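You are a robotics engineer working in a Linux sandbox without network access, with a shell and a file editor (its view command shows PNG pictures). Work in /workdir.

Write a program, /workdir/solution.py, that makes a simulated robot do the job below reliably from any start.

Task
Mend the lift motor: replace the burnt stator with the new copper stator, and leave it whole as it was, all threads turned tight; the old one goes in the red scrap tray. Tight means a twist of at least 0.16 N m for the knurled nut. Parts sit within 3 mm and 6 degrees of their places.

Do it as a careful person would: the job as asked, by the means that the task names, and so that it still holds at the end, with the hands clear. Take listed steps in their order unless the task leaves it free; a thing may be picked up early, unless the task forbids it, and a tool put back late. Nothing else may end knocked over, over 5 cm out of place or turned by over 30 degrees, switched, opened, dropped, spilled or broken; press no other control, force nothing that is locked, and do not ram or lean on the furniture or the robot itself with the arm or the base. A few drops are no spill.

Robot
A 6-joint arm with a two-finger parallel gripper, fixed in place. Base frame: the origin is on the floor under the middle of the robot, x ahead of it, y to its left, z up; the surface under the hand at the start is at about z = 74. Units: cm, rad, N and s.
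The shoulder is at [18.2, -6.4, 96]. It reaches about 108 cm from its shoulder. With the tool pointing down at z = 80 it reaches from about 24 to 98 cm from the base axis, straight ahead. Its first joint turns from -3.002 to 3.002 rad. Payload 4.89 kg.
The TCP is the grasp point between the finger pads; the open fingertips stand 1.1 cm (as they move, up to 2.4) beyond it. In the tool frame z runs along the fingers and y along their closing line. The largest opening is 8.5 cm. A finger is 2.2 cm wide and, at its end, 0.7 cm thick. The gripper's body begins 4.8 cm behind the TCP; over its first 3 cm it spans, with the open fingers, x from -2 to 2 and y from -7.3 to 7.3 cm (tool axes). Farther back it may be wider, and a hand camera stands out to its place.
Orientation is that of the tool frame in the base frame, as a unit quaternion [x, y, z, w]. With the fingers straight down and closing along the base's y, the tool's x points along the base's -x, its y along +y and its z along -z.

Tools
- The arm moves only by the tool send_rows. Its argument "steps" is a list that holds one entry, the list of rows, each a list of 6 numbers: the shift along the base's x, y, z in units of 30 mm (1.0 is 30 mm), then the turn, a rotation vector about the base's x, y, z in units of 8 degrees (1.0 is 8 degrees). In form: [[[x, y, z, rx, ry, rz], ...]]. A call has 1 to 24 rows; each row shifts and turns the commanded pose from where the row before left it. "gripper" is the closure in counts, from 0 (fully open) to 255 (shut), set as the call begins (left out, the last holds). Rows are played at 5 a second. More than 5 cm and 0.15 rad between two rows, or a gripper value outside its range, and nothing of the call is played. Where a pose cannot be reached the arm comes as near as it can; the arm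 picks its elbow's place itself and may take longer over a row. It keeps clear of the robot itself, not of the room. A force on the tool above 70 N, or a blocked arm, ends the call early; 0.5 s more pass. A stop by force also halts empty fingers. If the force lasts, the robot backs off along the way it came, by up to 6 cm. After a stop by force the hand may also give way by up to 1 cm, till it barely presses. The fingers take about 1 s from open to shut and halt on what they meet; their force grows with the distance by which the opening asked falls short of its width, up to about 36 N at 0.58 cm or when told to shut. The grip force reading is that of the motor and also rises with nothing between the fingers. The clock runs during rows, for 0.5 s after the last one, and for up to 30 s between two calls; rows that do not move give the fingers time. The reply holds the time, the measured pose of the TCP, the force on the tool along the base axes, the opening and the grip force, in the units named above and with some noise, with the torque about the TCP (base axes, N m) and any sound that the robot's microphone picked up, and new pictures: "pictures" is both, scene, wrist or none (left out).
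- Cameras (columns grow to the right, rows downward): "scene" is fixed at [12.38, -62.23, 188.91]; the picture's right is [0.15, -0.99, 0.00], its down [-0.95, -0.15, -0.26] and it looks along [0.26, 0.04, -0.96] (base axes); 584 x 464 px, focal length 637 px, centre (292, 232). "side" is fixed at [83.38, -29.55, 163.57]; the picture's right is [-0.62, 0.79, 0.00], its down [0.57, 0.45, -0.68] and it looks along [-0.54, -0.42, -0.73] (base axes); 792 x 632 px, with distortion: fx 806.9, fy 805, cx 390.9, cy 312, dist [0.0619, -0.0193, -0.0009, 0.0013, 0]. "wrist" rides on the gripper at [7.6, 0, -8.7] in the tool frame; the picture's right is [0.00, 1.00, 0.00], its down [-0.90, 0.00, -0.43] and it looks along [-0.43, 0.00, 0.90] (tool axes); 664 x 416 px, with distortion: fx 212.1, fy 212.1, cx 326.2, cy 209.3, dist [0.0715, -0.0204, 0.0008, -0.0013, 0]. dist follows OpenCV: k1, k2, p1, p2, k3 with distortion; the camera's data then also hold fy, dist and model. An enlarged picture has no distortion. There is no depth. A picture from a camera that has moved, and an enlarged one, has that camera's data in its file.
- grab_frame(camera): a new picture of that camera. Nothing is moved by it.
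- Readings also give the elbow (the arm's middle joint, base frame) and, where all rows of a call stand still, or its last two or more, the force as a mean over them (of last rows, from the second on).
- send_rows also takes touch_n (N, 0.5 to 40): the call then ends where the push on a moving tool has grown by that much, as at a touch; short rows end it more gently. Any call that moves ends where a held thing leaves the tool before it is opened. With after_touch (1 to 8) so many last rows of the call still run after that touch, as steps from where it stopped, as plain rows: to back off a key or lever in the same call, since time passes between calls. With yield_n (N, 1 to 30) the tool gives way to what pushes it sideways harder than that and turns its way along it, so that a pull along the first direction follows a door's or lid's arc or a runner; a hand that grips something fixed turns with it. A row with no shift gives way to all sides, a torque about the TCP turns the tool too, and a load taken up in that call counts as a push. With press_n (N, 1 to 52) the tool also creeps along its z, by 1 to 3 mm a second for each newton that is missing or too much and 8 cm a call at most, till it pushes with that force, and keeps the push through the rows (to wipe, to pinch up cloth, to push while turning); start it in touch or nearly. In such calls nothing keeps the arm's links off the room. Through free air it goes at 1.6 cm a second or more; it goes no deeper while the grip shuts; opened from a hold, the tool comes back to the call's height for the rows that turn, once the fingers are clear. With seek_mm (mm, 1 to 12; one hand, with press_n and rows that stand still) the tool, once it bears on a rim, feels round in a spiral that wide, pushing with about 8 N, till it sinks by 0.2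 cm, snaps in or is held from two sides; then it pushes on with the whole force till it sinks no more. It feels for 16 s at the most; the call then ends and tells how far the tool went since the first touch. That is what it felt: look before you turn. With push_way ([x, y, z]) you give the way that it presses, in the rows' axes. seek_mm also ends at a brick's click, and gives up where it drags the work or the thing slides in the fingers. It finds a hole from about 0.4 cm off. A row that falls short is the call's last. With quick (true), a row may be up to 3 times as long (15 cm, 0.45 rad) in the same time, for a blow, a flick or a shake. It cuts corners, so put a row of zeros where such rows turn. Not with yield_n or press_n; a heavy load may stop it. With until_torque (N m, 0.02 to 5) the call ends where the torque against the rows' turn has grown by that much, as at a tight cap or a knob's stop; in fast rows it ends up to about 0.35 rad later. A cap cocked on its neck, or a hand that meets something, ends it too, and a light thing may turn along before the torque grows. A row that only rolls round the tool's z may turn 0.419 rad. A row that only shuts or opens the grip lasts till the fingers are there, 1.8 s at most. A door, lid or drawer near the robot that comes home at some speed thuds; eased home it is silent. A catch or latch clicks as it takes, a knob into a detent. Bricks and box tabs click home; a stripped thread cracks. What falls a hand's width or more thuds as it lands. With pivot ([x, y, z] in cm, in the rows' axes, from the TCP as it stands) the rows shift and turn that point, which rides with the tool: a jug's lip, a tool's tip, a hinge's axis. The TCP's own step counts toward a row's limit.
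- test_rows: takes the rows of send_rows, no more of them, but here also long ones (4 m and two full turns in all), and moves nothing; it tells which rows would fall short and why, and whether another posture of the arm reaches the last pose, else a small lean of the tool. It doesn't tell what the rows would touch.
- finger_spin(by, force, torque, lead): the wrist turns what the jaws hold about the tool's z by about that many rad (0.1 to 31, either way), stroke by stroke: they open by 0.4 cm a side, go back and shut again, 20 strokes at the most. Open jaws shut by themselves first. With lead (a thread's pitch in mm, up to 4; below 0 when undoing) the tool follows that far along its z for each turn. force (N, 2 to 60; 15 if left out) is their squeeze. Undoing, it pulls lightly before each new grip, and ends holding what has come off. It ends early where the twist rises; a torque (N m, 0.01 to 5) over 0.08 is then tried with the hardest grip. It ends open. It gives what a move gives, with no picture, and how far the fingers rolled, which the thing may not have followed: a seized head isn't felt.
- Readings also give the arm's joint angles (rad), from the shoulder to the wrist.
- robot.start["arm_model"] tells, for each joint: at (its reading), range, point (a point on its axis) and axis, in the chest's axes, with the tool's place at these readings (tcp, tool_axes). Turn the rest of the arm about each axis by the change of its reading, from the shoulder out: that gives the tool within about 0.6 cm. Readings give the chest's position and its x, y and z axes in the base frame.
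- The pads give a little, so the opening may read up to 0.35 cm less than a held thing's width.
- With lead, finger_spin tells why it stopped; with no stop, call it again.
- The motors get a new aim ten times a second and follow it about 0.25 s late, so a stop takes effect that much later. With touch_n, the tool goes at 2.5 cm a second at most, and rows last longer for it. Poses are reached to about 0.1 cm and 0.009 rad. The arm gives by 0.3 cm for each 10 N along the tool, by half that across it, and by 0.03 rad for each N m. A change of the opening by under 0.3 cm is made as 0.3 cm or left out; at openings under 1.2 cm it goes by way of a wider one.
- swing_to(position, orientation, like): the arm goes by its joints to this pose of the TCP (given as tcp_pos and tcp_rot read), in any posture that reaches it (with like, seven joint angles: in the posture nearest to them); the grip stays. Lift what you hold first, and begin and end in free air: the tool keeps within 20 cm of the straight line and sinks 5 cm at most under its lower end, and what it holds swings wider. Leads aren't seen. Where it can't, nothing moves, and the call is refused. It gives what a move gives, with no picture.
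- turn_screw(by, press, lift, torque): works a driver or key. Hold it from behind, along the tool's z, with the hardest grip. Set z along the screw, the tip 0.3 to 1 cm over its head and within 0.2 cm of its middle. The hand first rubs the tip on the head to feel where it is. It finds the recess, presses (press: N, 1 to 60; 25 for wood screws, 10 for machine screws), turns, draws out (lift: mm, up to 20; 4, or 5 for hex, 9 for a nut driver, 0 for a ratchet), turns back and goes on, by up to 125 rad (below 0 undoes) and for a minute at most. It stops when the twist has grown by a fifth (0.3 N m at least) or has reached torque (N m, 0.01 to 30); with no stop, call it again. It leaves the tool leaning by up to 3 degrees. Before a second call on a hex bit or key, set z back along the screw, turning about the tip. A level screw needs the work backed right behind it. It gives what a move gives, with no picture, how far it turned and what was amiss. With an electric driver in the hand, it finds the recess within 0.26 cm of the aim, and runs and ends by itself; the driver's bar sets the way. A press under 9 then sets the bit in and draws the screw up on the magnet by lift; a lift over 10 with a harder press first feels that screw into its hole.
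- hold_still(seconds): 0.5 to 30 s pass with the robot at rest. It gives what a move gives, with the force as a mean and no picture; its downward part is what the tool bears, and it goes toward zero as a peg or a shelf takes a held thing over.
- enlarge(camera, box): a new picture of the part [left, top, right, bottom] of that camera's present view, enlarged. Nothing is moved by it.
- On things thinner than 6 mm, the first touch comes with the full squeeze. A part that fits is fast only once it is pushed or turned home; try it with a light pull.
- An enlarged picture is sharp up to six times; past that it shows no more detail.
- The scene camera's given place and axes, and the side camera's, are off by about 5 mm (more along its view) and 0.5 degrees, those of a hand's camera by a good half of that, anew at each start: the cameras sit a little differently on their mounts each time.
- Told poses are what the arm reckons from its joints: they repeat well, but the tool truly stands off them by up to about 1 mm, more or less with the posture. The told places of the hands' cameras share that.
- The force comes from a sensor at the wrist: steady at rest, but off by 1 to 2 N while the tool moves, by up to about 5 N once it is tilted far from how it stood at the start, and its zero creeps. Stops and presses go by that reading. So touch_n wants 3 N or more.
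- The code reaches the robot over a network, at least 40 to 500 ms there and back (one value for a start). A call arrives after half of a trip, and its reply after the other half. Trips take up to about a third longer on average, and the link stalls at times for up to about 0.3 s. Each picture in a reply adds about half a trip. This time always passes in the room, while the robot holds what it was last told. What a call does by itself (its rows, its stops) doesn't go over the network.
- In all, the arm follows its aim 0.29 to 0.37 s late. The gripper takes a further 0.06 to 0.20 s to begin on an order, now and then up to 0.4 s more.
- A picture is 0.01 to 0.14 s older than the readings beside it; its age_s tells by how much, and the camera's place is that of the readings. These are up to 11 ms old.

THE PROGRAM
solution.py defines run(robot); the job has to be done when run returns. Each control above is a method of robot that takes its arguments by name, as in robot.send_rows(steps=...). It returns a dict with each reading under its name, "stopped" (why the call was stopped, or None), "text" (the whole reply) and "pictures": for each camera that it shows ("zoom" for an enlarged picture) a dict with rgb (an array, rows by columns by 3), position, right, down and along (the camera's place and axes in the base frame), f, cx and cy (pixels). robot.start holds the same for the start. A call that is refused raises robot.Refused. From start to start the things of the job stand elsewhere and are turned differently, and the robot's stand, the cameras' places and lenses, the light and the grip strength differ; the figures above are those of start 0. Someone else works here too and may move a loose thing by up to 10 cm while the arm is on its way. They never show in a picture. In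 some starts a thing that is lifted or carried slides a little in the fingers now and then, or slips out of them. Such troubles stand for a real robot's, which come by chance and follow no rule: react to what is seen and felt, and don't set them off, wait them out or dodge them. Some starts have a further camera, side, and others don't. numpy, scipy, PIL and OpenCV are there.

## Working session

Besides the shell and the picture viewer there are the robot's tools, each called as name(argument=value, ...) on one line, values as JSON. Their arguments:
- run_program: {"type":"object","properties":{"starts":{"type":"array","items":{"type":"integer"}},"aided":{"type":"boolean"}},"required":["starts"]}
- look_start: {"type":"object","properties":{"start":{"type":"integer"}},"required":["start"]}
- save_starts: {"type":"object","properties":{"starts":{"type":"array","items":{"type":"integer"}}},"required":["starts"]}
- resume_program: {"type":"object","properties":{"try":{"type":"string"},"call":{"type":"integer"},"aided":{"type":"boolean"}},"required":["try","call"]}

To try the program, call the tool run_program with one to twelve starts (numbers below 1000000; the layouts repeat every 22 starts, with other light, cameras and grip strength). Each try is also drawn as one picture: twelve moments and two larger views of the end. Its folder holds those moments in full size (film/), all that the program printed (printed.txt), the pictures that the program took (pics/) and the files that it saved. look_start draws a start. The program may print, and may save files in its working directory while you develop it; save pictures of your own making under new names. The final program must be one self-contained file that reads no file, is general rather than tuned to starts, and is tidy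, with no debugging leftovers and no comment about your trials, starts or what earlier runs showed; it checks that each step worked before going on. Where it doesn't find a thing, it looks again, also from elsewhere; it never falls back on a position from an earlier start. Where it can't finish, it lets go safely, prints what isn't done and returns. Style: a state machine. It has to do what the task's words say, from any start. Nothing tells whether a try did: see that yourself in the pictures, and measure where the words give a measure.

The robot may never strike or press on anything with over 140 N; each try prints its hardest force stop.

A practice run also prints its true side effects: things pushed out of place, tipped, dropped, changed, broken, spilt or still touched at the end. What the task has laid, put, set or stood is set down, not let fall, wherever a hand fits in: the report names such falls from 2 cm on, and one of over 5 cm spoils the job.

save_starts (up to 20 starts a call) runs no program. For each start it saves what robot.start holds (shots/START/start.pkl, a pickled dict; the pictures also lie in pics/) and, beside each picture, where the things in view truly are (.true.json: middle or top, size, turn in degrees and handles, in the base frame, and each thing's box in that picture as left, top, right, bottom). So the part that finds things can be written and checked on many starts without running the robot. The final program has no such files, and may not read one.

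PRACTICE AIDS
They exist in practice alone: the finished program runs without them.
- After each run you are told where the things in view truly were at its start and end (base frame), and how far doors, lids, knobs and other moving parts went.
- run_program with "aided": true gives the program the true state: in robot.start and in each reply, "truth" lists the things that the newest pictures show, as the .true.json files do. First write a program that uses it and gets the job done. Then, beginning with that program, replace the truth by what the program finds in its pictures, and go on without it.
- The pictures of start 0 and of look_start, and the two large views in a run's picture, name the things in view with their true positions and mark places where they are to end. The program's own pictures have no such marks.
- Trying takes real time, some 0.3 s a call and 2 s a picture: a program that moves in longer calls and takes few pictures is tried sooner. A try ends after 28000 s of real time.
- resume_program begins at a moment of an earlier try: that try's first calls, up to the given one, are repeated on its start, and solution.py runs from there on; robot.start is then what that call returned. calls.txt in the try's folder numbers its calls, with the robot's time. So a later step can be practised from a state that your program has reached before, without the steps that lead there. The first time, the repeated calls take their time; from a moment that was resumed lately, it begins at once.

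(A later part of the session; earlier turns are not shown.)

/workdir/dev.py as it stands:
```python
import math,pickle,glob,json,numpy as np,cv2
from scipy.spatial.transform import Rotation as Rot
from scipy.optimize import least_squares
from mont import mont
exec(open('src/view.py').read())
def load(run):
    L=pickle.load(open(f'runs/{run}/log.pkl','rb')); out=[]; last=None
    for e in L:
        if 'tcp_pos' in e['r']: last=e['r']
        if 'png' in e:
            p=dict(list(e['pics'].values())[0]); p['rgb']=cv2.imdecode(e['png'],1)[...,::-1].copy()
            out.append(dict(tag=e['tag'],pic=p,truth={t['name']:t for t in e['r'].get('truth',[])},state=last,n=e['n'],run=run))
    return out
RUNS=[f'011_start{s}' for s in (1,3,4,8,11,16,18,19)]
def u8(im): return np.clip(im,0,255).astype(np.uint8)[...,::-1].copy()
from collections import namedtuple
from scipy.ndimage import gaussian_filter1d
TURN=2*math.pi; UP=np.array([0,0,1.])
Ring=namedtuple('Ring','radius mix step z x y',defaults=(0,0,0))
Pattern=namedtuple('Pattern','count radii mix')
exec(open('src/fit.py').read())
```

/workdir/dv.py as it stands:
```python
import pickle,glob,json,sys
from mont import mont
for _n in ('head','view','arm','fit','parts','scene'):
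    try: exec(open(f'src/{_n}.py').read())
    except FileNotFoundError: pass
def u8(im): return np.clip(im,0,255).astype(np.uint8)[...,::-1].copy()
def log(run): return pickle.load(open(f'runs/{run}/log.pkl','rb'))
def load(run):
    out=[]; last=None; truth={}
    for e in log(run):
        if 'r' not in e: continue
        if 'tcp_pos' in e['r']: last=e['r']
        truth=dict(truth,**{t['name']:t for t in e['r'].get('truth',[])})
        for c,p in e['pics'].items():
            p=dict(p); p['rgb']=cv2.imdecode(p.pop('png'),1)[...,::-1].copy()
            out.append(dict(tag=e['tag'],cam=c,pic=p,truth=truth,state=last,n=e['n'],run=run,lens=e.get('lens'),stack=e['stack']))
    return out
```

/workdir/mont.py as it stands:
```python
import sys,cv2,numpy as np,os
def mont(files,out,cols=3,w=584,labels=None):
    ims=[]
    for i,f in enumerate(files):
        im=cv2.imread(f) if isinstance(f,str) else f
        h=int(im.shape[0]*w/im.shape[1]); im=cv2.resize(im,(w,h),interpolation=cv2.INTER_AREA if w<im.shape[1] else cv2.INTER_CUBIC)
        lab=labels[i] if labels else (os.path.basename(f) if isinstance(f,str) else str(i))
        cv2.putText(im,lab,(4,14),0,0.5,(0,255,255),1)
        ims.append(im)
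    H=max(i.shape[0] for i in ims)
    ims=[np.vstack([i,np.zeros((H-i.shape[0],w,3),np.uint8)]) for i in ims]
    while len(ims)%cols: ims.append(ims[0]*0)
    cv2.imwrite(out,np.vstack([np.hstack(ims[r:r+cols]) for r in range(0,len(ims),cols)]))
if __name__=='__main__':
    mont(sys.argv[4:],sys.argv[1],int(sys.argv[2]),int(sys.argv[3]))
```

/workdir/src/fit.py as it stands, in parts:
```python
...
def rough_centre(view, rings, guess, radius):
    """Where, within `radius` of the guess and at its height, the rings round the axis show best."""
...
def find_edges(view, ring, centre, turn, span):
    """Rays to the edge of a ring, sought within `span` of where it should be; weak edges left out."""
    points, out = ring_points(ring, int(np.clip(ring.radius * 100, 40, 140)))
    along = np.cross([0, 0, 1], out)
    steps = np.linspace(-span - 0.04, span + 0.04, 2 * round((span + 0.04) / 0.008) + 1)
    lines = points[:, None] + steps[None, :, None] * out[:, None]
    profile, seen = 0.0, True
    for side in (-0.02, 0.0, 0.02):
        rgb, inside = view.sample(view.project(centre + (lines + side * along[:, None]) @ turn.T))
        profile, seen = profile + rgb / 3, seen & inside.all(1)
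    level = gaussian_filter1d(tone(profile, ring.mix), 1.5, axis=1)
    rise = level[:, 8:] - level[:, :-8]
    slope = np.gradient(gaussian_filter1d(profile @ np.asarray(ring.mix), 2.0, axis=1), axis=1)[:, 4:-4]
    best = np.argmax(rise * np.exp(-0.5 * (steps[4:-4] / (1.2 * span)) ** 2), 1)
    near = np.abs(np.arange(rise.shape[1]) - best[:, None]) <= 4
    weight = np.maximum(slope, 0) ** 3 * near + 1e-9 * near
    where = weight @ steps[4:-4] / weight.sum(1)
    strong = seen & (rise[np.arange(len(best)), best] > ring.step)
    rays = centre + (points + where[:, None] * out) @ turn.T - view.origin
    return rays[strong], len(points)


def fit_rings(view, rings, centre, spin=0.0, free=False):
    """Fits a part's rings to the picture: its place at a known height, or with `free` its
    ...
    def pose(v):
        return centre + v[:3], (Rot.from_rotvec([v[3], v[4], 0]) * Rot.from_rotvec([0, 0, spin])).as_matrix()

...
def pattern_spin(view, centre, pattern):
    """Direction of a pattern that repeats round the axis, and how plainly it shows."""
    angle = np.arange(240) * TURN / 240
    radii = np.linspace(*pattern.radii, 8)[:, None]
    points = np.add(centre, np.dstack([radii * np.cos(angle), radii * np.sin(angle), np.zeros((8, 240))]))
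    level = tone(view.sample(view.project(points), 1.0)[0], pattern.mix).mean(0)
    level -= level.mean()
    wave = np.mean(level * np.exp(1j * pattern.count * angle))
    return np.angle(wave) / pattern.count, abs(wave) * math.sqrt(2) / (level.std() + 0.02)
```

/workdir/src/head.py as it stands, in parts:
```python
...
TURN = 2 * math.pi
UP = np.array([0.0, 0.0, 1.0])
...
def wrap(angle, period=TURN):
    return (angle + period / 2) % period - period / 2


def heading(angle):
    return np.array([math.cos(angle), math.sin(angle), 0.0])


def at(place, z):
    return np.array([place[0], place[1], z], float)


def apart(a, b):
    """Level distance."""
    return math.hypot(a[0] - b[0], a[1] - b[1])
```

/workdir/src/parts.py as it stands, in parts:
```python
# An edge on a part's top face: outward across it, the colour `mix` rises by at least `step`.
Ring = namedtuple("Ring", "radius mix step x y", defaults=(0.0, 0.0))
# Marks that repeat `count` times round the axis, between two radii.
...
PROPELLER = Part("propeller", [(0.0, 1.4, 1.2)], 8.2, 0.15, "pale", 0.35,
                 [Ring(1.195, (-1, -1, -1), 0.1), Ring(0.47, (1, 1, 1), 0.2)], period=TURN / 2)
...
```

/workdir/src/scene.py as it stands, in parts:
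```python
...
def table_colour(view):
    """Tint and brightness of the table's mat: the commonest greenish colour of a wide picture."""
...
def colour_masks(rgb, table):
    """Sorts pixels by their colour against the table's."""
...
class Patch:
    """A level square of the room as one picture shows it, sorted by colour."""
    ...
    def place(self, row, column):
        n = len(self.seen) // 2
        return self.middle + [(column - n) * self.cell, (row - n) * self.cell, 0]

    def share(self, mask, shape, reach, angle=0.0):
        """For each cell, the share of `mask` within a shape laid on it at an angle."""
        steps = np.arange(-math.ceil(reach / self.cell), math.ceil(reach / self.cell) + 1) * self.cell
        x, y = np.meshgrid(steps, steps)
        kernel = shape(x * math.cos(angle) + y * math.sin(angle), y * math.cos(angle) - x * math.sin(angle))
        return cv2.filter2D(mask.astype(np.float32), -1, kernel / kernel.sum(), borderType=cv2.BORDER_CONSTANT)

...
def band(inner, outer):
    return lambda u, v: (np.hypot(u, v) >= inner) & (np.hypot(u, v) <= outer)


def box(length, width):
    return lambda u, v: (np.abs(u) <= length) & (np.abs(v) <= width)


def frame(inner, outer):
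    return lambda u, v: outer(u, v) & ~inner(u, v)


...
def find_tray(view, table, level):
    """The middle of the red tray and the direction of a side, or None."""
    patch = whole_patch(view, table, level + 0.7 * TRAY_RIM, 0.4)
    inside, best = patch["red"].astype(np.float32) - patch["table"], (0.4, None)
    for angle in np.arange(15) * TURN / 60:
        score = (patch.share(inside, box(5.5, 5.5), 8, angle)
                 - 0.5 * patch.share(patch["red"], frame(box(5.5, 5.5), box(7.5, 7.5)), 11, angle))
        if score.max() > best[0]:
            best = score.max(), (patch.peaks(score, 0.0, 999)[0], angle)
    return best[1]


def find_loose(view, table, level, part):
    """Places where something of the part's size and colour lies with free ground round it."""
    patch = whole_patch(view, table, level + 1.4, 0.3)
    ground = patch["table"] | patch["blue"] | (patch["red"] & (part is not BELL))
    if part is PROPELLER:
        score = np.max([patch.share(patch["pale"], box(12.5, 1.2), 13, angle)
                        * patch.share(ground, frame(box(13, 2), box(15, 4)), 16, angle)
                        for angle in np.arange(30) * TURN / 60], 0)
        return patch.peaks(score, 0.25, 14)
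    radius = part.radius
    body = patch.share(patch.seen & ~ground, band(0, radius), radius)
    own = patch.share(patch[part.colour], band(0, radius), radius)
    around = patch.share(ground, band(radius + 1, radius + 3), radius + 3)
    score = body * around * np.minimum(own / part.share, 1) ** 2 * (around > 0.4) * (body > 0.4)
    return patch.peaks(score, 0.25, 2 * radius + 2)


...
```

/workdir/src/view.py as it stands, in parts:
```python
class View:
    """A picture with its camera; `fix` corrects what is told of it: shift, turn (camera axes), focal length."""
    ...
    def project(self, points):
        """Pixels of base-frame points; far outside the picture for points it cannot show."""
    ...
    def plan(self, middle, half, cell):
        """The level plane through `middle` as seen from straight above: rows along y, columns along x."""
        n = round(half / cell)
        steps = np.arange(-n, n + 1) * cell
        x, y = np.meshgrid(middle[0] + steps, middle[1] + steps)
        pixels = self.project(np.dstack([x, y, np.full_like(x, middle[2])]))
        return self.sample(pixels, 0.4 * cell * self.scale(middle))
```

View /workdir/m.png

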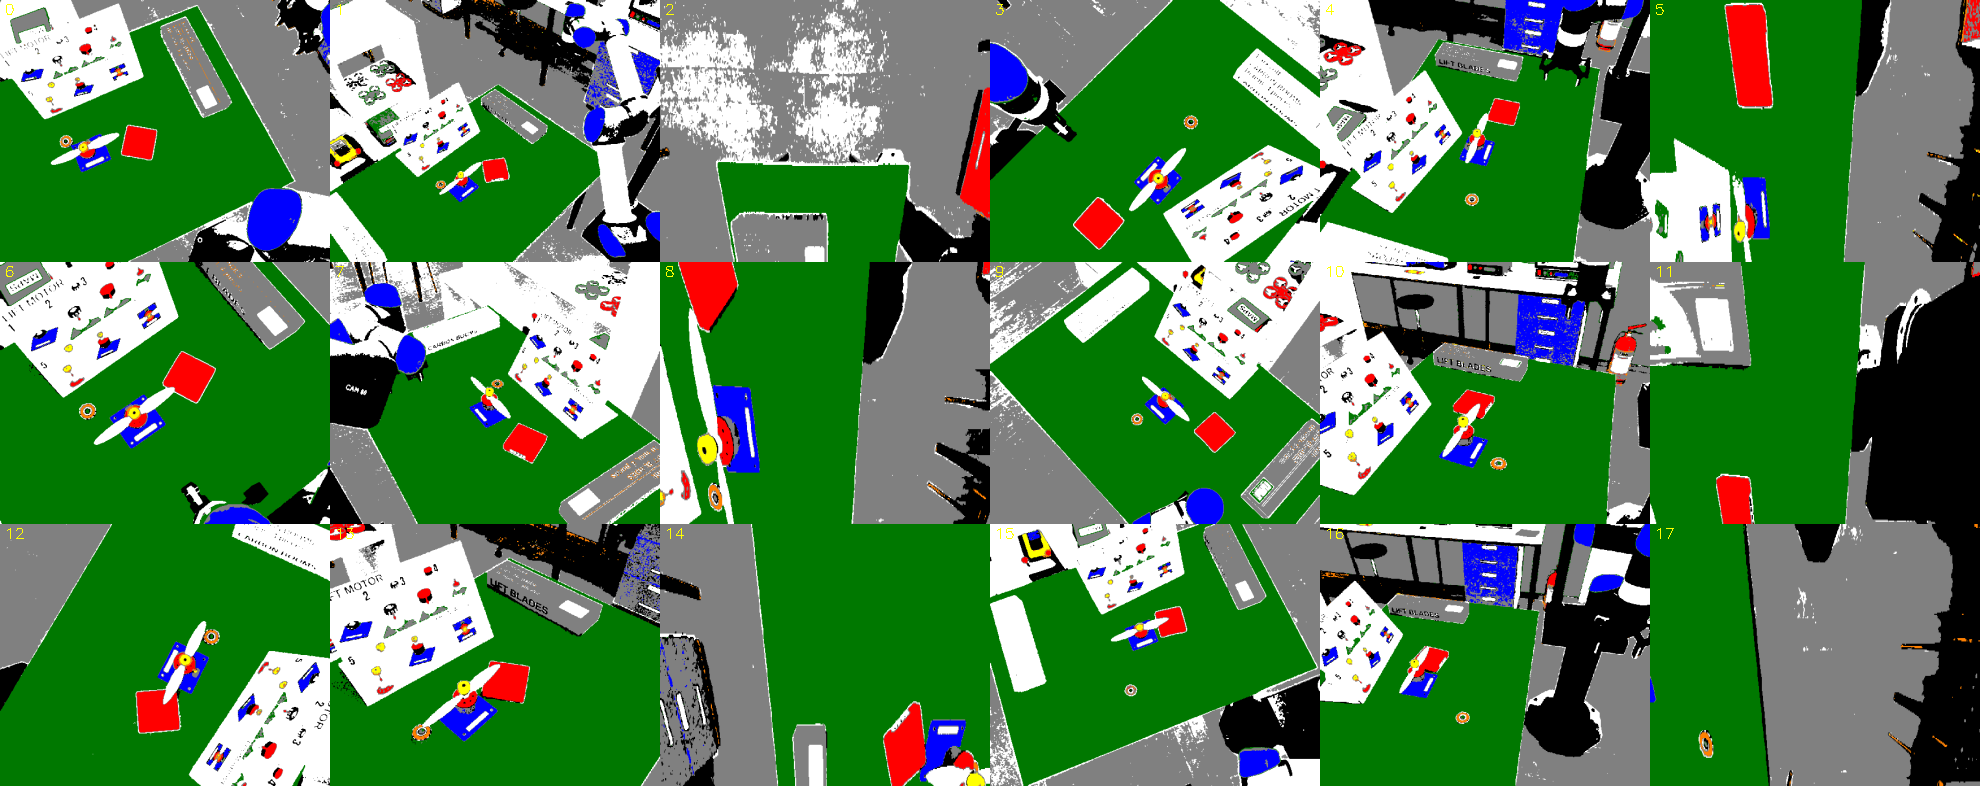

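```bash
cd /workdir && python3 - <<'E'
s=open('src/scene.py').read()
s=s.replace('''    inside, best = patch["red"].astype(np.float32) - patch["table"], (0.4, None)
    for angle in np.arange(15) * TURN / 60:
        score = (patch.share(inside, box(5.5, 5.5), 8, angle)
                 - 0.5 * patch.share(patch["red"], frame(box(5.5, 5.5), box(7.5, 7.5)), 11, angle))
''','''    inside, best = patch["red"].astype(np.float32) - patch["table"], (0.4, None)
    on_table = patch.share(patch["table"], band(8, 11), 11) > 0.2
    for angle in np.arange(15) * TURN / 60:
        score = on_table * (patch.share(inside, box(5.5, 5.5), 8, angle)
                            - 0.5 * patch.share(patch["red"], frame(box(5.5, 5.5), box(7.5, 7.5)), 11, angle))
''')
s=s.replace('''    score = body * around * np.minimum(own / part.share, 1) ** 2 * (around > 0.4) * (body > 0.4)
''','''    paper = patch.share(patch["pale"], band(radius + 1, radius + 3), radius + 3)
    on_table = patch.share(patch["table"], band(radius + 3, 12), 12) > 0.15
    score = body * around * np.minimum(own / part.share, 1) ** 2 * (around > 0.4) * (body > 0.4) * (paper < 0.3) * on_table
''')
open('src/scene.py','w').write(s)
E
cat > src/close.py <<'E'
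def sight(view, table, part, guess, radius, free=False):
    """The pose of an upright part near `guess`, at that height unless `free`, and how well it fits."""
    face = rough_centre(view, part.rings, guess, radius)
    spin = pattern_spin(view, face, part.pattern) if part.pattern else 0.0
    face, axis, quality = fit_rings(view, part.rings, face, spin, free)
    patch = Patch(view, table, face, 0.7 * part.radius, 0.04)
    if patch[part.colour].mean() < part.share or (part is BURNT and patch["copper"].mean() > COPPER.share):
        quality = 0.0
    return Pose(face, axis, pattern_spin(view, face, part.pattern) if part.pattern else 0.0), quality


def calibrate(pictures, top):
    """The wrist camera's error and the place of the nut, from pictures of its top at a known height."""
    def misses(v):
        errors = [(View(picture, v[:7]).project(np.r_[v[7:], top[2]]) - pixel) / scale
                  for picture, pixel, scale in marks]
        return np.r_[np.concatenate(errors) / 0.01, v[:3] / 0.3, v[3:6] / 0.006, v[6] / 0.01]

    values = np.r_[np.zeros(7), top[:2]]
    for _ in range(3):
        marks, top = [], np.r_[values[7:], top[2]]
        for picture in pictures:
            view = View(picture, values[:7])
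            centre, _, quality = fit_rings(view, NUT.rings[:1], rough_centre(view, NUT.rings, top, 1.5))
            if quality > 0.6:
                marks.append((picture, view.project(centre), view.scale(top)))
        if len(marks) < 5:
            return None
        result = least_squares(misses, values, loss="soft_l1", f_scale=3.0)
        values = result.x
    if np.sqrt(np.mean(result.fun[:-7] ** 2)) > 5:
        return None
    return values[:7], np.r_[values[7:], top[2]]


def crossing(rays):
    """The point nearest to rays given as (origin, point on it), and its largest distance from one."""
    across = []
    for origin, point in rays:
        way = (point - origin) / np.linalg.norm(point - origin)
        across.append(np.eye(3) - np.outer(way, way))
    middle = np.linalg.lstsq(sum(across), sum(a @ ray[0] for a, ray in zip(across, rays)), rcond=None)[0]
    return middle, max(np.linalg.norm(a @ (middle - ray[0])) for a, ray in zip(across, rays))


def evidence(masks, part):
    """Per pixel: 1 for the part's own colour, less for colours it may have, -1 for the ground's."""
    ground = masks["table"] | masks["blue"] | (masks["red"] & (part is not BELL))
    other = 0.0 if part is NUT else 0.5
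    return np.where(masks[part.colour], 1.0, np.where(ground, -1.0, other)).astype(np.float32)


def sweep(views, table, part, guess, heights):
    """The place near `guess`, at any of the heights, where all views agree best on the part's bulk."""
    best = (-np.inf, guess)
    for z in heights:
        patches = [Patch(view, table, at(guess, z), 5 + part.radius, 0.2) for view in views]
        score = sum(p.share(evidence(p.masks, part) * p.seen, band(0, part.radius), part.radius) for p in patches)
        if score.max() > best[0]:
            best = score.max(), patches[0].place(*np.unravel_index(np.argmax(score), score.shape))
    return best[1]


def fit_outline(views, table, part, middle):
    """The pose of a round part lying any way round near `middle`, from its outline in several views,
    and the mean evidence within that outline."""
    shrink = 3
    maps = [cv2.resize(evidence(colour_masks(cv2.GaussianBlur(view.rgb.astype(np.float32), (0, 0), 1.0), table), part),
                       None, fx=1 / shrink, fy=1 / shrink, interpolation=cv2.INTER_AREA) for view in views]
    angle = np.arange(20) * TURN / 20
    centre = part.face - part.thickness / 2
    bodies = [np.array([[radius * math.cos(a), radius * math.sin(a), z - centre] for a in angle for z in (bottom, top)])
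              for bottom, top, radius in part.profile]

    def covered(v):
        turn, values = Rot.from_rotvec([v[3], v[4], 0]), []
        for view, level in zip(views, maps):
            outline = np.zeros(level.shape, np.uint8)
            for body in bodies:
                pixels = (view.project(middle + v[:3] + turn.apply(body)) + 0.5) / shrink - 0.5
                cv2.fillConvexPoly(outline, cv2.convexHull((pixels * 16).astype(np.int32)), 1, shift=4)
            values.append(level[outline > 0])
        return np.concatenate(values)

    starts = [(0, 0), (math.pi, 0)] + [math.pi / 2 * heading(k * TURN / 8)[:2] for k in range(8)]
    results = [minimize(lambda v: -covered(v).sum(), np.r_[0, 0, 0, start], method="Nelder-Mead",
                        options={"initial_simplex": np.r_[0, 0, 0, start] + np.vstack([np.zeros(5), 0.4 * np.eye(5)]),
                                 "xatol": 0.02, "fatol": 5, "maxfev": 250}) for start in starts]
    v = min(results, key=lambda result: result.fun).x
    axis, values = Rot.from_rotvec([v[3], v[4], 0]).apply(UP), covered(v)
    return Pose(middle + v[:3] + axis * part.thickness / 2, axis, 0.0), values.mean() if len(values) else 0.0
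E
python3 - <<'E'
s=open('/workdir/src/fit.py').read()
s=s.replace('''"""Direction of a pattern that repeats round the axis, and how plainly it shows."""''','''"""The direction of one of the marks of a pattern."""''')
s=s.replace('''    level -= level.mean()
    wave = np.mean(level * np.exp(1j * pattern.count * angle))
    return np.angle(wave) / pattern.count, abs(wave) * math.sqrt(2) / (level.std() + 0.02)''','''    return np.angle(np.mean(level * np.exp(1j * pattern.count * angle))) / pattern.count''')
open('/workdir/src/fit.py','w').write(s)
E
sed -i "s/'parts','scene')/'parts','scene','close')/" dv.py
cat >> dv.py <<'E'
try: NAMES={'knurled nut':NUT,'lift propeller':PROPELLER,'motor bell':BELL,'burnt stator':BURNT,'copper stator':COPPER}
except NameError: pass
def true_face(T,part): return np.array(T['centre'])+UP*(part.face-T['size'][2]/2)
E
cat > t2.py <<'E'
from dv import *
import time
for run,zt in (('012_start5',85.82),('012_start8',85.77)):
    D=load(run); top=true_face(D[0]['truth']['knurled nut'],NUT); top[2]=zt
    lens,top=calibrate([d['pic'] for d in D if d['cam']=='zoom' and d['tag'] in ('survey','cal')],top)
    print(run,lens.round(3),top.round(2))
    tc=table_colour(View([d for d in D if d['tag']=='survey'][0]['pic'],lens,228)); print(tc)
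    for d in D:
        if d['cam']=='zoom' and d['tag'].startswith('pick'):
            n=d['tag'][5:]; p=NAMES[n]; f=true_face(d['truth'][n],p); v=View(d['pic'],lens); t0=time.time()
            a,q=sight(v,tc,p,f,2); b,q2=sight(v,tc,p,f,1,True)
            print('  %-14s z%.0f w%.1f'%(n,d['state']['tcp_pos'][2],d['state']['width']),(a.face-f)[:2].round(2),'q%.2f'%q,(b.face-f).round(2),np.degrees(b.axis[:2]).round(1),'q%.2f'%q2,'spin %.1f'%np.degrees(wrap(a.spin-np.radians(d['truth'][n]['yaw']),p.period or 1)) if p.pattern else '')
    for n in ('knurled nut','motor bell','copper stator'):
        for what in ('up','side','flipped','side2'):
            ds=[d for d in D if d['tag']==f'show {n} {what}' and d['cam']=='zoom']; vs=[View(d['pic'],lens) for d in ds]; p=NAMES[n]; c=np.array(ds[-1]['truth'][n]['centre']); t0=time.time()
            m=sweep(vs,tc,p,c+[1,-1,0],np.arange(75,87,1.0)); pose,e=fit_outline(vs,tc,p,m); _,q=sight(vs[0],tc,p,at(c,74+p.face),2)
            w=[d for d in D if d['tag']==f'show {n} {what}' and d['cam']=='wrist'][0]
            print('  ',n,what,(m-c).round(1),(pose.face-pose.axis*(p.face-ds[0]['truth'][n]['size'][2]/2)-c).round(2),pose.axis.round(2),'e%.2f q%.2f %.1fs'%(e,q,time.time()-t0),[round(apart(x,c),1) for x in find_loose(View(w['pic'],lens,228),tc,74,p)])
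E
python3 t2.py
```

```text
012_start5 [-0.15   0.222  0.422  0.002  0.005  0.002 -0.001] [ 52.97 -70.56  85.82]
(np.float64(-0.0949999999999998), np.float64(-0.22499999999999964), np.float32(110.193565))
  knurled nut    z90 w5.0 [-0.09 -0.02] q1.00 [-0.09 -0.02 -0.01] [0.2 0.3] q1.00 
  knurled nut    z77 w5.0 [-0.11 -0.03] q0.95 [-0.16 -0.04  0.07] [-0.  -0.1] q0.98 
  knurled nut    z77 w3.0 [-0.1  -0.05] q0.94 [-0.13 -0.05  0.04] [-0.7 -0.4] q0.97 
  lift propeller z90 w4.5 [-0.05 -0.07] q0.71 [-0.1  -0.07  0.11] [1.3 0.2] q0.71 
  lift propeller z85 w4.5 [-0.08 -0.05] q0.63 [-0.12 -0.05  0.05] [0.8 0.1] q0.63 
  lift propeller z85 w2.4 [-0.07 -0.09] q0.49 [-0.05 -0.09 -0.02] [-0.6 -0. ] q0.49 
  motor bell     z90 w7.8 [-0.03 -0.06] q0.96 [-0.04 -0.06  0.02] [ 0.1 -0. ] q0.96 spin 0.1
  motor bell     z82 w7.8 [-0.03 -0.07] q0.91 [-0.04 -0.08  0.02] [ 0.1 -0. ] q0.91 spin 0.2
  motor bell     z82 w5.7 [-0.02 -0.08] q0.91 [-0.05 -0.08  0.03] [0.1 0. ] q0.91 spin 0.3
  motor bell     z91 w7.7 [-0.09 -0.09] q1.00 [-0.1  -0.09  0.04] [ 0.1 -0.1] q1.00 spin 0.5
  motor bell     z77 w7.7 [-0.06 -0.08] q0.97 [-0.08 -0.08  0.02] [0.1 0. ] q0.97 spin 0.5
  motor bell     z77 w5.6 [-0.07 -0.04] q0.95 [-0.08 -0.04  0.01] [0.1 0. ] q0.95 spin 0.3
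  burnt stator   z90 w6.6 [-0.05 -0.06] q0.88 [-0.12 -0.07  0.18] [0.3 0.1] q0.88 spin -0.2
  burnt stator   z81 w6.6 [-0.04 -0.06] q0.89 [-0.09 -0.07  0.05] [0.1 0. ] q0.89 spin 0.1
  burnt stator   z81 w4.5 [-0.04 -0.1 ] q0.88 [-0.09 -0.1   0.06] [0.2 0.1] q0.88 spin -0.3
  copper stator  z91 w6.6 [ 0.01 -0.1 ] q1.00 [-0.02 -0.09  0.11] [ 0.3 -0.2] q1.00 spin 0.3
  copper stator  z77 w6.6 [-0.02 -0.02] q1.00 [-0.02 -0.02  0.03] [0.5 0.4] q1.00 spin 0.3
  copper stator  z77 w4.7 [-0.06 -0.03] q1.00 [-0.06 -0.02  0.03] [0.4 0.2] q1.00 spin 0.0
   knurled nut up [0.  0.  0.9] [ 0.05 -0.09 -0.11] [-0.1   0.01  0.99] e0.73 q1.00 0.3s [0.2]
   knurled nut side [ 0.   0.  -0.5] [-0.03 -0.04 -0.1 ] [-0.79 -0.61 -0.03] e0.83 q0.34 0.3s [0.3]
   knurled nut flipped [ 0.   0.  -0.1] [ 0.02 -0.1  -0.99] [-0.08  0.02  1.  ] e0.84 q0.52 0.3s [0.2]
   knurled nut side2 [ 0.2  0.  -0.4] [-0.   -0.08 -0.13] [0.79 0.61 0.03] e0.95 q0.36 0.3s [0.4]
   motor bell up [0.  0.  0.3] [ 0.04 -0.05  0.02] [-0.21 -0.01  0.98] e0.83 q1.00 0.3s [0.4]
   motor bell side [ 0.6  0.2 -1.9] [-0.07 -0.07 -0.28] [-0.79 -0.61 -0.  ] e0.56 q0.00 0.4s [0.7]
   motor bell flipped [ 0.2 -0.2  0.3] [-0.02 -0.11 -0.24] [-0.  0. -1.] e0.72 q0.06 0.3s [0.8]
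   motor bell side2 [ 0.4  0.2 -1.9] [ 0.03 -0.01 -0.18] [0.78 0.62 0.01] e0.47 q0.00 0.3s [0.7]
   copper stator up [0. 0. 0.] [ 0.14 -0.02 -0.41] [-0.19 -0.09  0.98] e0.37 q1.00 0.2s [0.0]
   copper stator side [-3.   5.8  1.6] [-2.35  6.    1.22] [ 0.15 -0.98  0.13] e0.49 q0.24 0.2s []
   copper stator flipped [0. 0. 0.] [ 0.03  0.01 -0.42] [-0.16 -0.09  0.98] e0.37 q1.00 0.2s [0.1]
   copper stator side2 [-3.   5.6  0.6] [-1.87  5.9   0.22] [ 0.14 -0.96  0.24] e0.49 q0.28 0.2s []
012_start8 [ 0.007  0.123  0.396 -0.     0.005 -0.004  0.004] [ 47.86 -65.58  85.77]
(np.float64(-0.04499999999999977), np.float64(-0.2649999999999997), np.float32(109.772))
  knurled nut    z91 w5.0 [-0.1  -0.06] q1.00 [-0.04 -0.06 -0.16] [ 0.7 -0.1] q1.00 
  knurled nut    z77 w5.0 [-0.1 -0.1] q0.96 [-0.1 -0.1 -0. ] [ 0.6 -0.3] q0.96 
  knurled nut    z77 w2.9 [-0.2  -0.07] q0.98 [-0.14 -0.07 -0.07] [ 0.1 -0. ] q0.98 
  lift propeller z91 w4.5 [-0.14 -0.08] q0.70 [-0.18 -0.08  0.08] [ 1.6 -0.1] q0.70 
  lift propeller z85 w4.5 [-0.14 -0.11] q0.57 [-0.2  -0.11  0.07] [1.9 0. ] q0.60 
  lift propeller z85 w2.4 [-0.21 -0.07] q0.45 [ 0.1  -0.03 -0.41] [-11.1  -2.9] q0.51 
  motor bell     z91 w7.7 [-0.15 -0.07] q0.96 [-0.13 -0.07 -0.05] [0.2 0. ] q0.96 spin -0.1
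  motor bell     z82 w7.7 [-0.18 -0.09] q0.92 [-0.15 -0.09 -0.04] [ 0.2 -0. ] q0.92 spin -0.2
  motor bell     z82 w5.7 [-0.18 -0.06] q0.87 [-0.16 -0.06 -0.03] [ 0.2 -0.3] q0.92 spin -0.6
  motor bell     z90 w7.7 [-0.09 -0.05] q1.00 [-0.06 -0.05 -0.08] [ 0.1 -0.2] q1.00 spin 0.2
  motor bell     z77 w7.7 [-0.11 -0.05] q0.96 [-0.09 -0.05 -0.03] [ 0.1 -0.1] q0.96 spin 0.1
  motor bell     z77 w5.6 [-0.12 -0.02] q0.95 [-0.1  -0.02 -0.02] [ 0.2 -0.1] q0.95 spin -0.2
  burnt stator   z90 w6.6 [-0.14 -0.09] q0.88 [-0.19 -0.09  0.12] [0.4 0. ] q0.88 spin -0.2
  burnt stator   z81 w6.6 [-0.17 -0.08] q0.88 [-0.19 -0.08  0.02] [ 0.1 -0.1] q0.88 spin 1.0
  burnt stator   z81 w4.5 [-0.18 -0.04] q0.88 [-0.18 -0.04 -0.  ] [ 0.  -0.2] q0.88 spin 0.8
  copper stator  z91 w6.6 [-0.13 -0.04] q1.00 [-0.18 -0.05  0.14] [ 0.6 -0. ] q1.00 spin 0.3
  copper stator  z77 w6.6 [-0.13 -0.07] q1.00 [-0.14 -0.07  0.01] [ 0.1 -0.1] q1.00 spin 0.1
  copper stator  z77 w4.5 [-0.15 -0.04] q1.00 [-0.15 -0.04  0.  ] [ 0.  -0.1] q1.00 spin -0.5
   knurled nut up [0.  0.  0.9] [-0.01 -0.1  -0.12] [-0.09 -0.01  1.  ] e0.73 q1.00 0.3s [0.2]
   knurled nut side [ 0.   0.  -0.5] [-0.08  0.   -0.09] [-0.81 -0.59 -0.02] e0.86 q0.37 0.3s [0.2]
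   knurled nut flipped [ 0.   0.  -0.7] [ 0.05 -0.02 -1.51] [-0.15 -0.06  0.99] e0.84 q0.51 0.3s [0.2]
   knurled nut side2 [ 0.2  0.2 -0.4] [-0.1  -0.01 -0.01] [0.8  0.6  0.03] e0.93 q0.38 0.2s [0.1]
   motor bell up [0.  0.  0.3] [ 0.21 -0.05 -0.57] [ 0.22 -0.06 -0.97] e0.81 q1.00 0.3s [0.5]
   motor bell side [ 0.6  0.2 -1.8] [-0.12  0.   -0.18] [-0.81 -0.59 -0.02] e0.57 q0.00 0.4s [0.6]
   motor bell flipped [0.2 0.  0.3] [-0.04 -0.   -0.25] [-0.  0. -1.] e0.72 q0.00 0.3s [0.8]
   motor bell side2 [ 0.4  0.2 -1.8] [ 0.01  0.02 -0.28] [0.8  0.6  0.02] e0.47 q0.00 0.3s [0.8]
   copper stator up [0. 0. 0.] [ 0.01  0.01 -0.43] [-0.14 -0.08  0.99] e0.37 q1.00 0.2s [0.2]
   copper stator side [-3.4  5.6  0.6] [-1.95  5.68  0.38] [ 0.16 -0.97  0.2 ] e0.49 q0.23 0.2s []
   copper stator flipped [ 0.   0.  -0.3] [-0.01  0.02 -0.67] [-0.15 -0.09  0.98] e0.38 q1.00 0.2s [0.3]
   copper stator side2 [ 1.6  5.8 -1.4] [ 1.36  5.41 -0.53] [ 0.04  0.97 -0.23] e0.50 q0.24 0.2s []
```

```bash
cd /workdir && cat > t3.py <<'E'
import dev
from dv import *
def paint(rgb,tc):
    M=colour_masks(cv2.GaussianBlur(rgb.astype(np.float32),(0,0),0.7),tc); im=np.full(rgb.shape,128,np.uint8)
    for k,c in dict(table=(0,120,0),pale=(255,255,255),dark=(0,0,0),blue=(255,0,0),gold=(0,255,255),copper=(0,128,255),red=(0,0,255)).items(): im[M[k]]=c
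    return im
if __name__=='__main__':
  ims=[]
  for run in ('012_start5','012_start8'):
    D=load(run); tc=table_colour(View([d for d in D if d['tag']=='survey'][0]['pic'],None,228))
    for n in ('copper stator','motor bell'):
        for d in [d for d in D if d['tag']==f'show {n} side' and d['cam']=='zoom']: ims.append(paint(d['pic']['rgb'],tc)[:,124:-124])
  FIX=pickle.load(open('fix.pkl','rb'))
  for run in dev.RUNS:
    for d in [d for d in dev.load(run) if d['tag']=='held lift propeller'][-1:]:
        v=View(d['pic'],FIX[run]); f=true_face(d['truth']['lift propeller'],PROPELLER); im,_=v.plan(f,1.6,0.008); im=im*200/np.percentile(im,95); ims.append(u8(im))
  mont(ims,'m.png',4,400)
E
python3 t3.py
```

```text
(no output)
```

View /workdir/m.png

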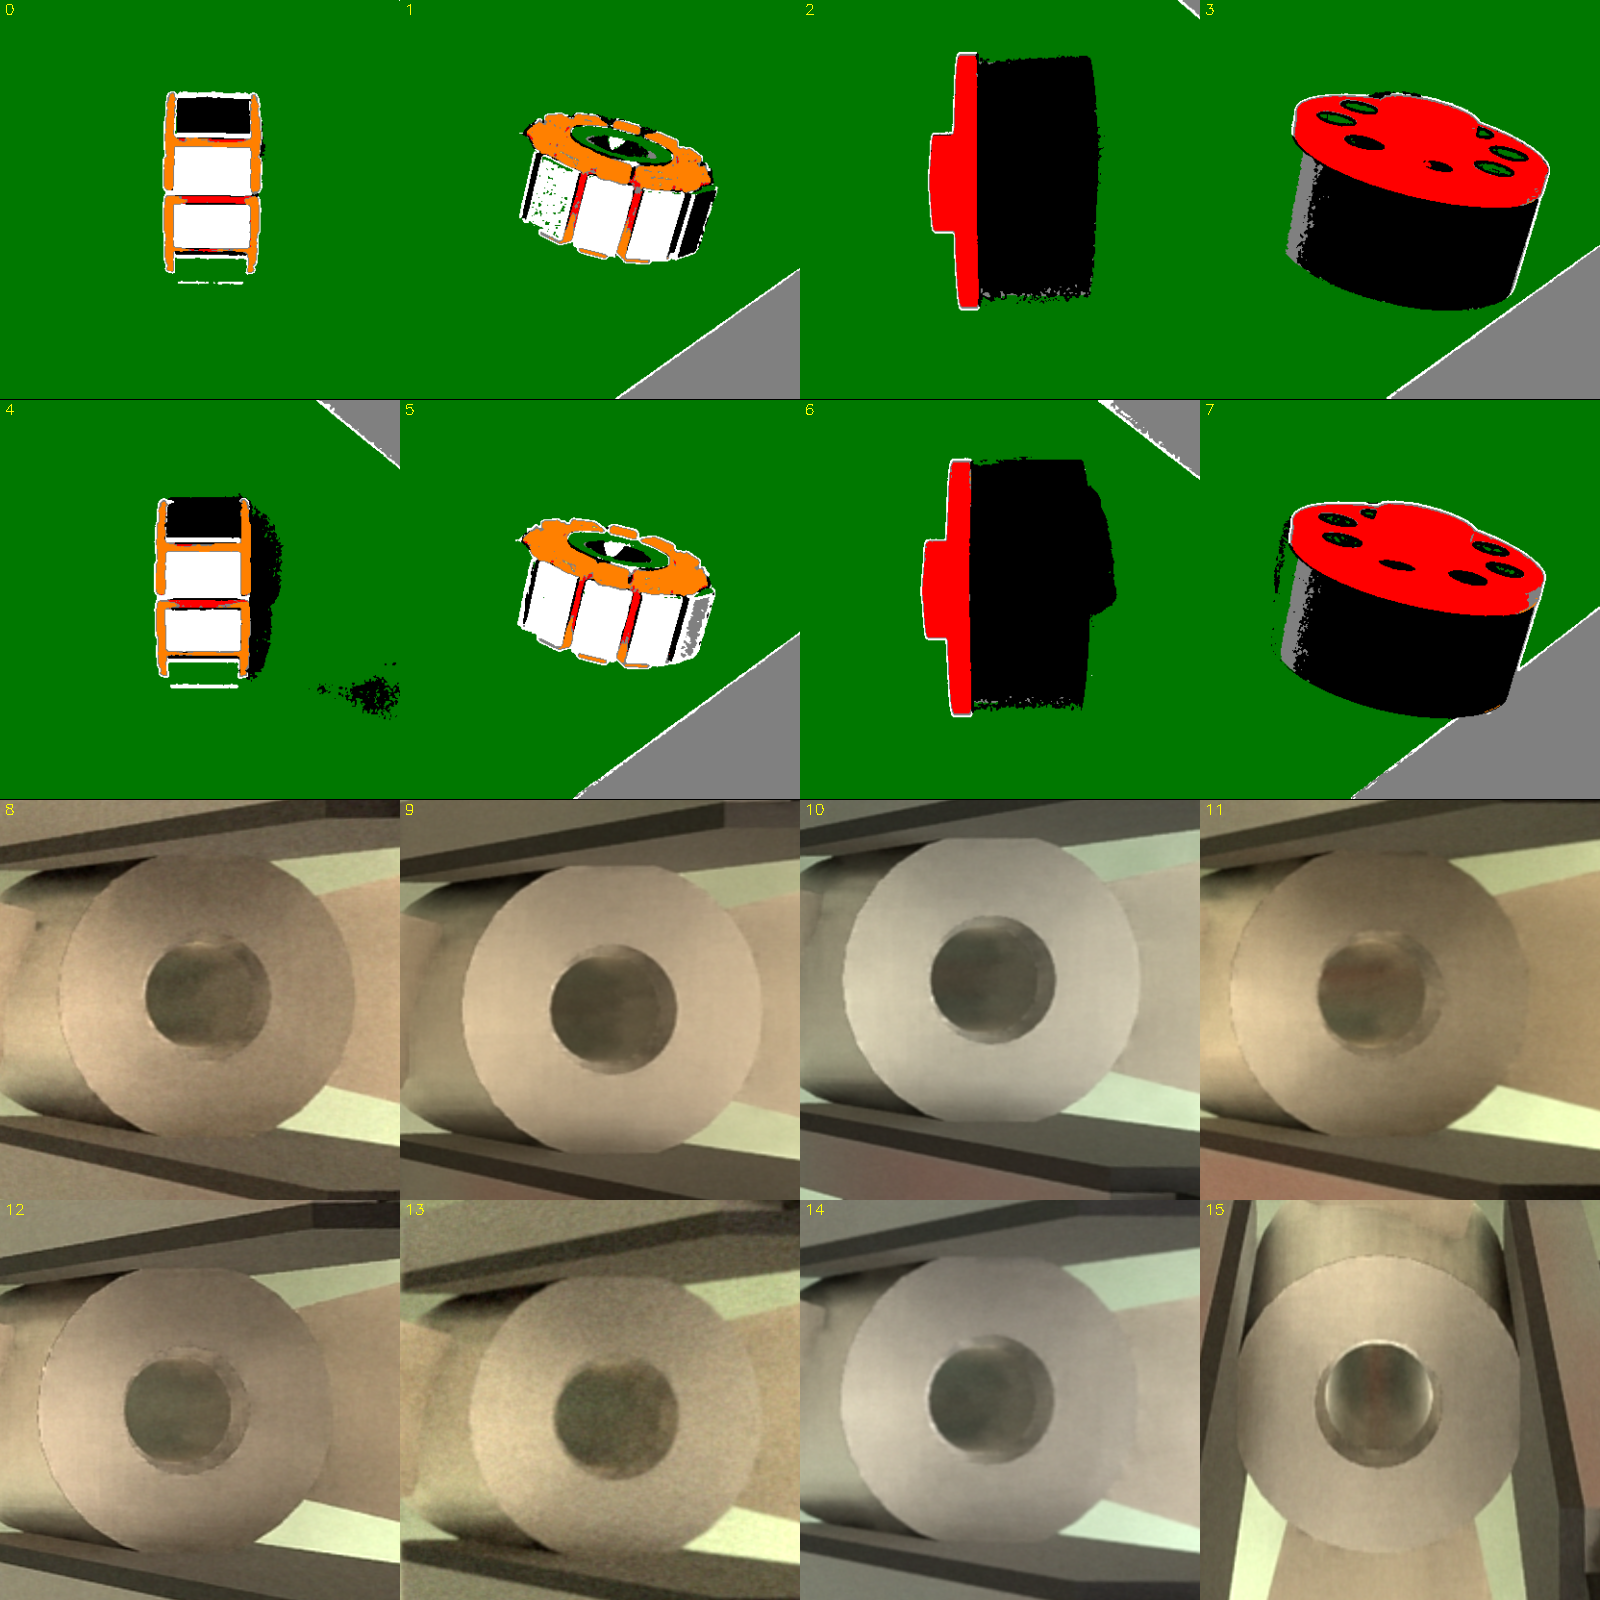

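```bash
cd /workdir && python3 - <<'E'
s=open('src/fit.py').read()
s=s.replace('''    best = np.argmax(rise''','''    if ring.either:
        rise, slope = np.abs(rise), np.abs(slope)
    best = np.argmax(rise''')
open('src/fit.py','w').write(s)
s=open('src/parts.py').read()
s=s.replace('''rises by at least `step`.
Ring = namedtuple("Ring", "radius mix step x y", defaults=(0.0, 0.0))''','''rises (or with `either`, changes) by `step`.
Ring = namedtuple("Ring", "radius mix step x y either", defaults=(0.0, 0.0, False))''')
open('src/parts.py','w').write(s)
E
cat > t4.py <<'E'
import dev
from dv import *
FIX=pickle.load(open('fix.pkl','rb'))
DD={run:[d for d in dev.load(run) if d['tag'] in('held lift propeller','look lift propeller')][-4:] for run in dev.RUNS}
for rings in ([Ring(1.195,(-1,-1,-1),0.05,either=True),Ring(0.515,(1,1,1),0.1)],):
  for run in dev.RUNS:
    line=run[9:].ljust(2)
    for d in DD[run]:
        v=View(d['pic'],FIX[run]); f=true_face(d['truth']['lift propeller'],PROPELLER); c=rough_centre(v,rings,f,0.8)
        a,_,q=fit_rings(v,rings,c); b,ax,q2=fit_rings(v,rings,c,0,True); R=Rot.from_quat(d['state']['tcp_rot']).inv(); P=d['state']['tcp_pos']
        A=R.apply(a-P); B=R.apply(b-P)
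        line+=' | %5.2f %5.2f q%.2f / %5.2f %5.2f t%4.1f q%.2f'%(A[0],A[2],q,B[0],B[2],np.degrees(R.apply(ax))[0],q2)
    print(line)
E
python3 t4.py
```

```text
1  | -0.20  7.98 q0.89 / -0.20  7.98 t-0.6 q0.89 | -0.14  1.02 q0.88 / -0.21  1.11 t 0.1 q0.88 | -0.13  0.99 q0.84 / -0.21  1.09 t-0.1 q0.88 | -0.15  1.02 q0.88 / -0.23  1.11 t-0.5 q0.92
3  | -0.10  7.99 q0.87 / -0.07  7.93 t-0.5 q0.87 | -0.10  1.01 q0.88 / -0.09  0.99 t 0.2 q0.86 | -0.12  1.01 q0.88 / -0.09  0.98 t 0.3 q0.86 | -0.14  1.06 q0.89 / -0.10  1.01 t 0.1 q0.86
4  |  0.04  7.97 q0.88 /  0.06  7.91 t-0.6 q0.88 |  0.08  1.02 q0.88 /  0.03  1.08 t 0.3 q0.88 |  0.07  1.00 q0.81 /  0.03  1.05 t 0.0 q0.83 |  0.07  1.04 q0.86 /  0.04  1.09 t 0.1 q0.88
8  |  0.06  7.94 q0.96 /  0.14  7.77 t-0.7 q0.95 |  0.07  0.97 q0.92 /  0.14  0.89 t 0.0 q0.90 |  0.06  0.97 q0.94 /  0.08  0.95 t 0.2 q0.92 |  0.11  0.92 q0.87 /  0.08  0.96 t 0.4 q0.90
11 |  0.11  7.96 q0.92 /  0.10  7.98 t-0.6 q0.91 |  0.13  0.99 q0.89 /  0.07  1.07 t-0.2 q0.92 |  0.10  0.98 q0.91 /  0.03  1.08 t-0.1 q0.92 |  0.08  0.99 q0.83 /  0.01  1.08 t-0.1 q0.88
16 | -0.10  7.92 q0.90 / -0.13  7.99 t-1.0 q0.91 | -0.10  1.02 q0.61 / -0.28  1.28 t 0.4 q0.89 | -0.15  1.05 q0.76 / -0.27  1.25 t-0.1 q0.89 | -0.15  1.16 q0.75 / -0.31  1.39 t 0.3 q0.88
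18 |  0.15  7.91 q0.88 /  0.18  7.85 t-0.8 q0.88 |  0.11  1.01 q0.82 /  0.08  1.05 t 0.4 q0.84 |  0.11  1.03 q0.84 /  0.08  1.07 t 0.2 q0.84 |  0.10  0.85 q0.84 /  0.12  0.82 t-0.1 q0.84
19 |  0.03  7.96 q0.89 /  0.01  8.00 t-0.8 q0.88 |  0.03  1.02 q0.83 / -0.09  1.20 t 0.2 q0.86 |  0.00  1.00 q0.84 / -0.11  1.18 t 0.1 q0.88 | -0.03  1.10 q0.85 / -0.11  1.21 t 0.1 q0.87
```

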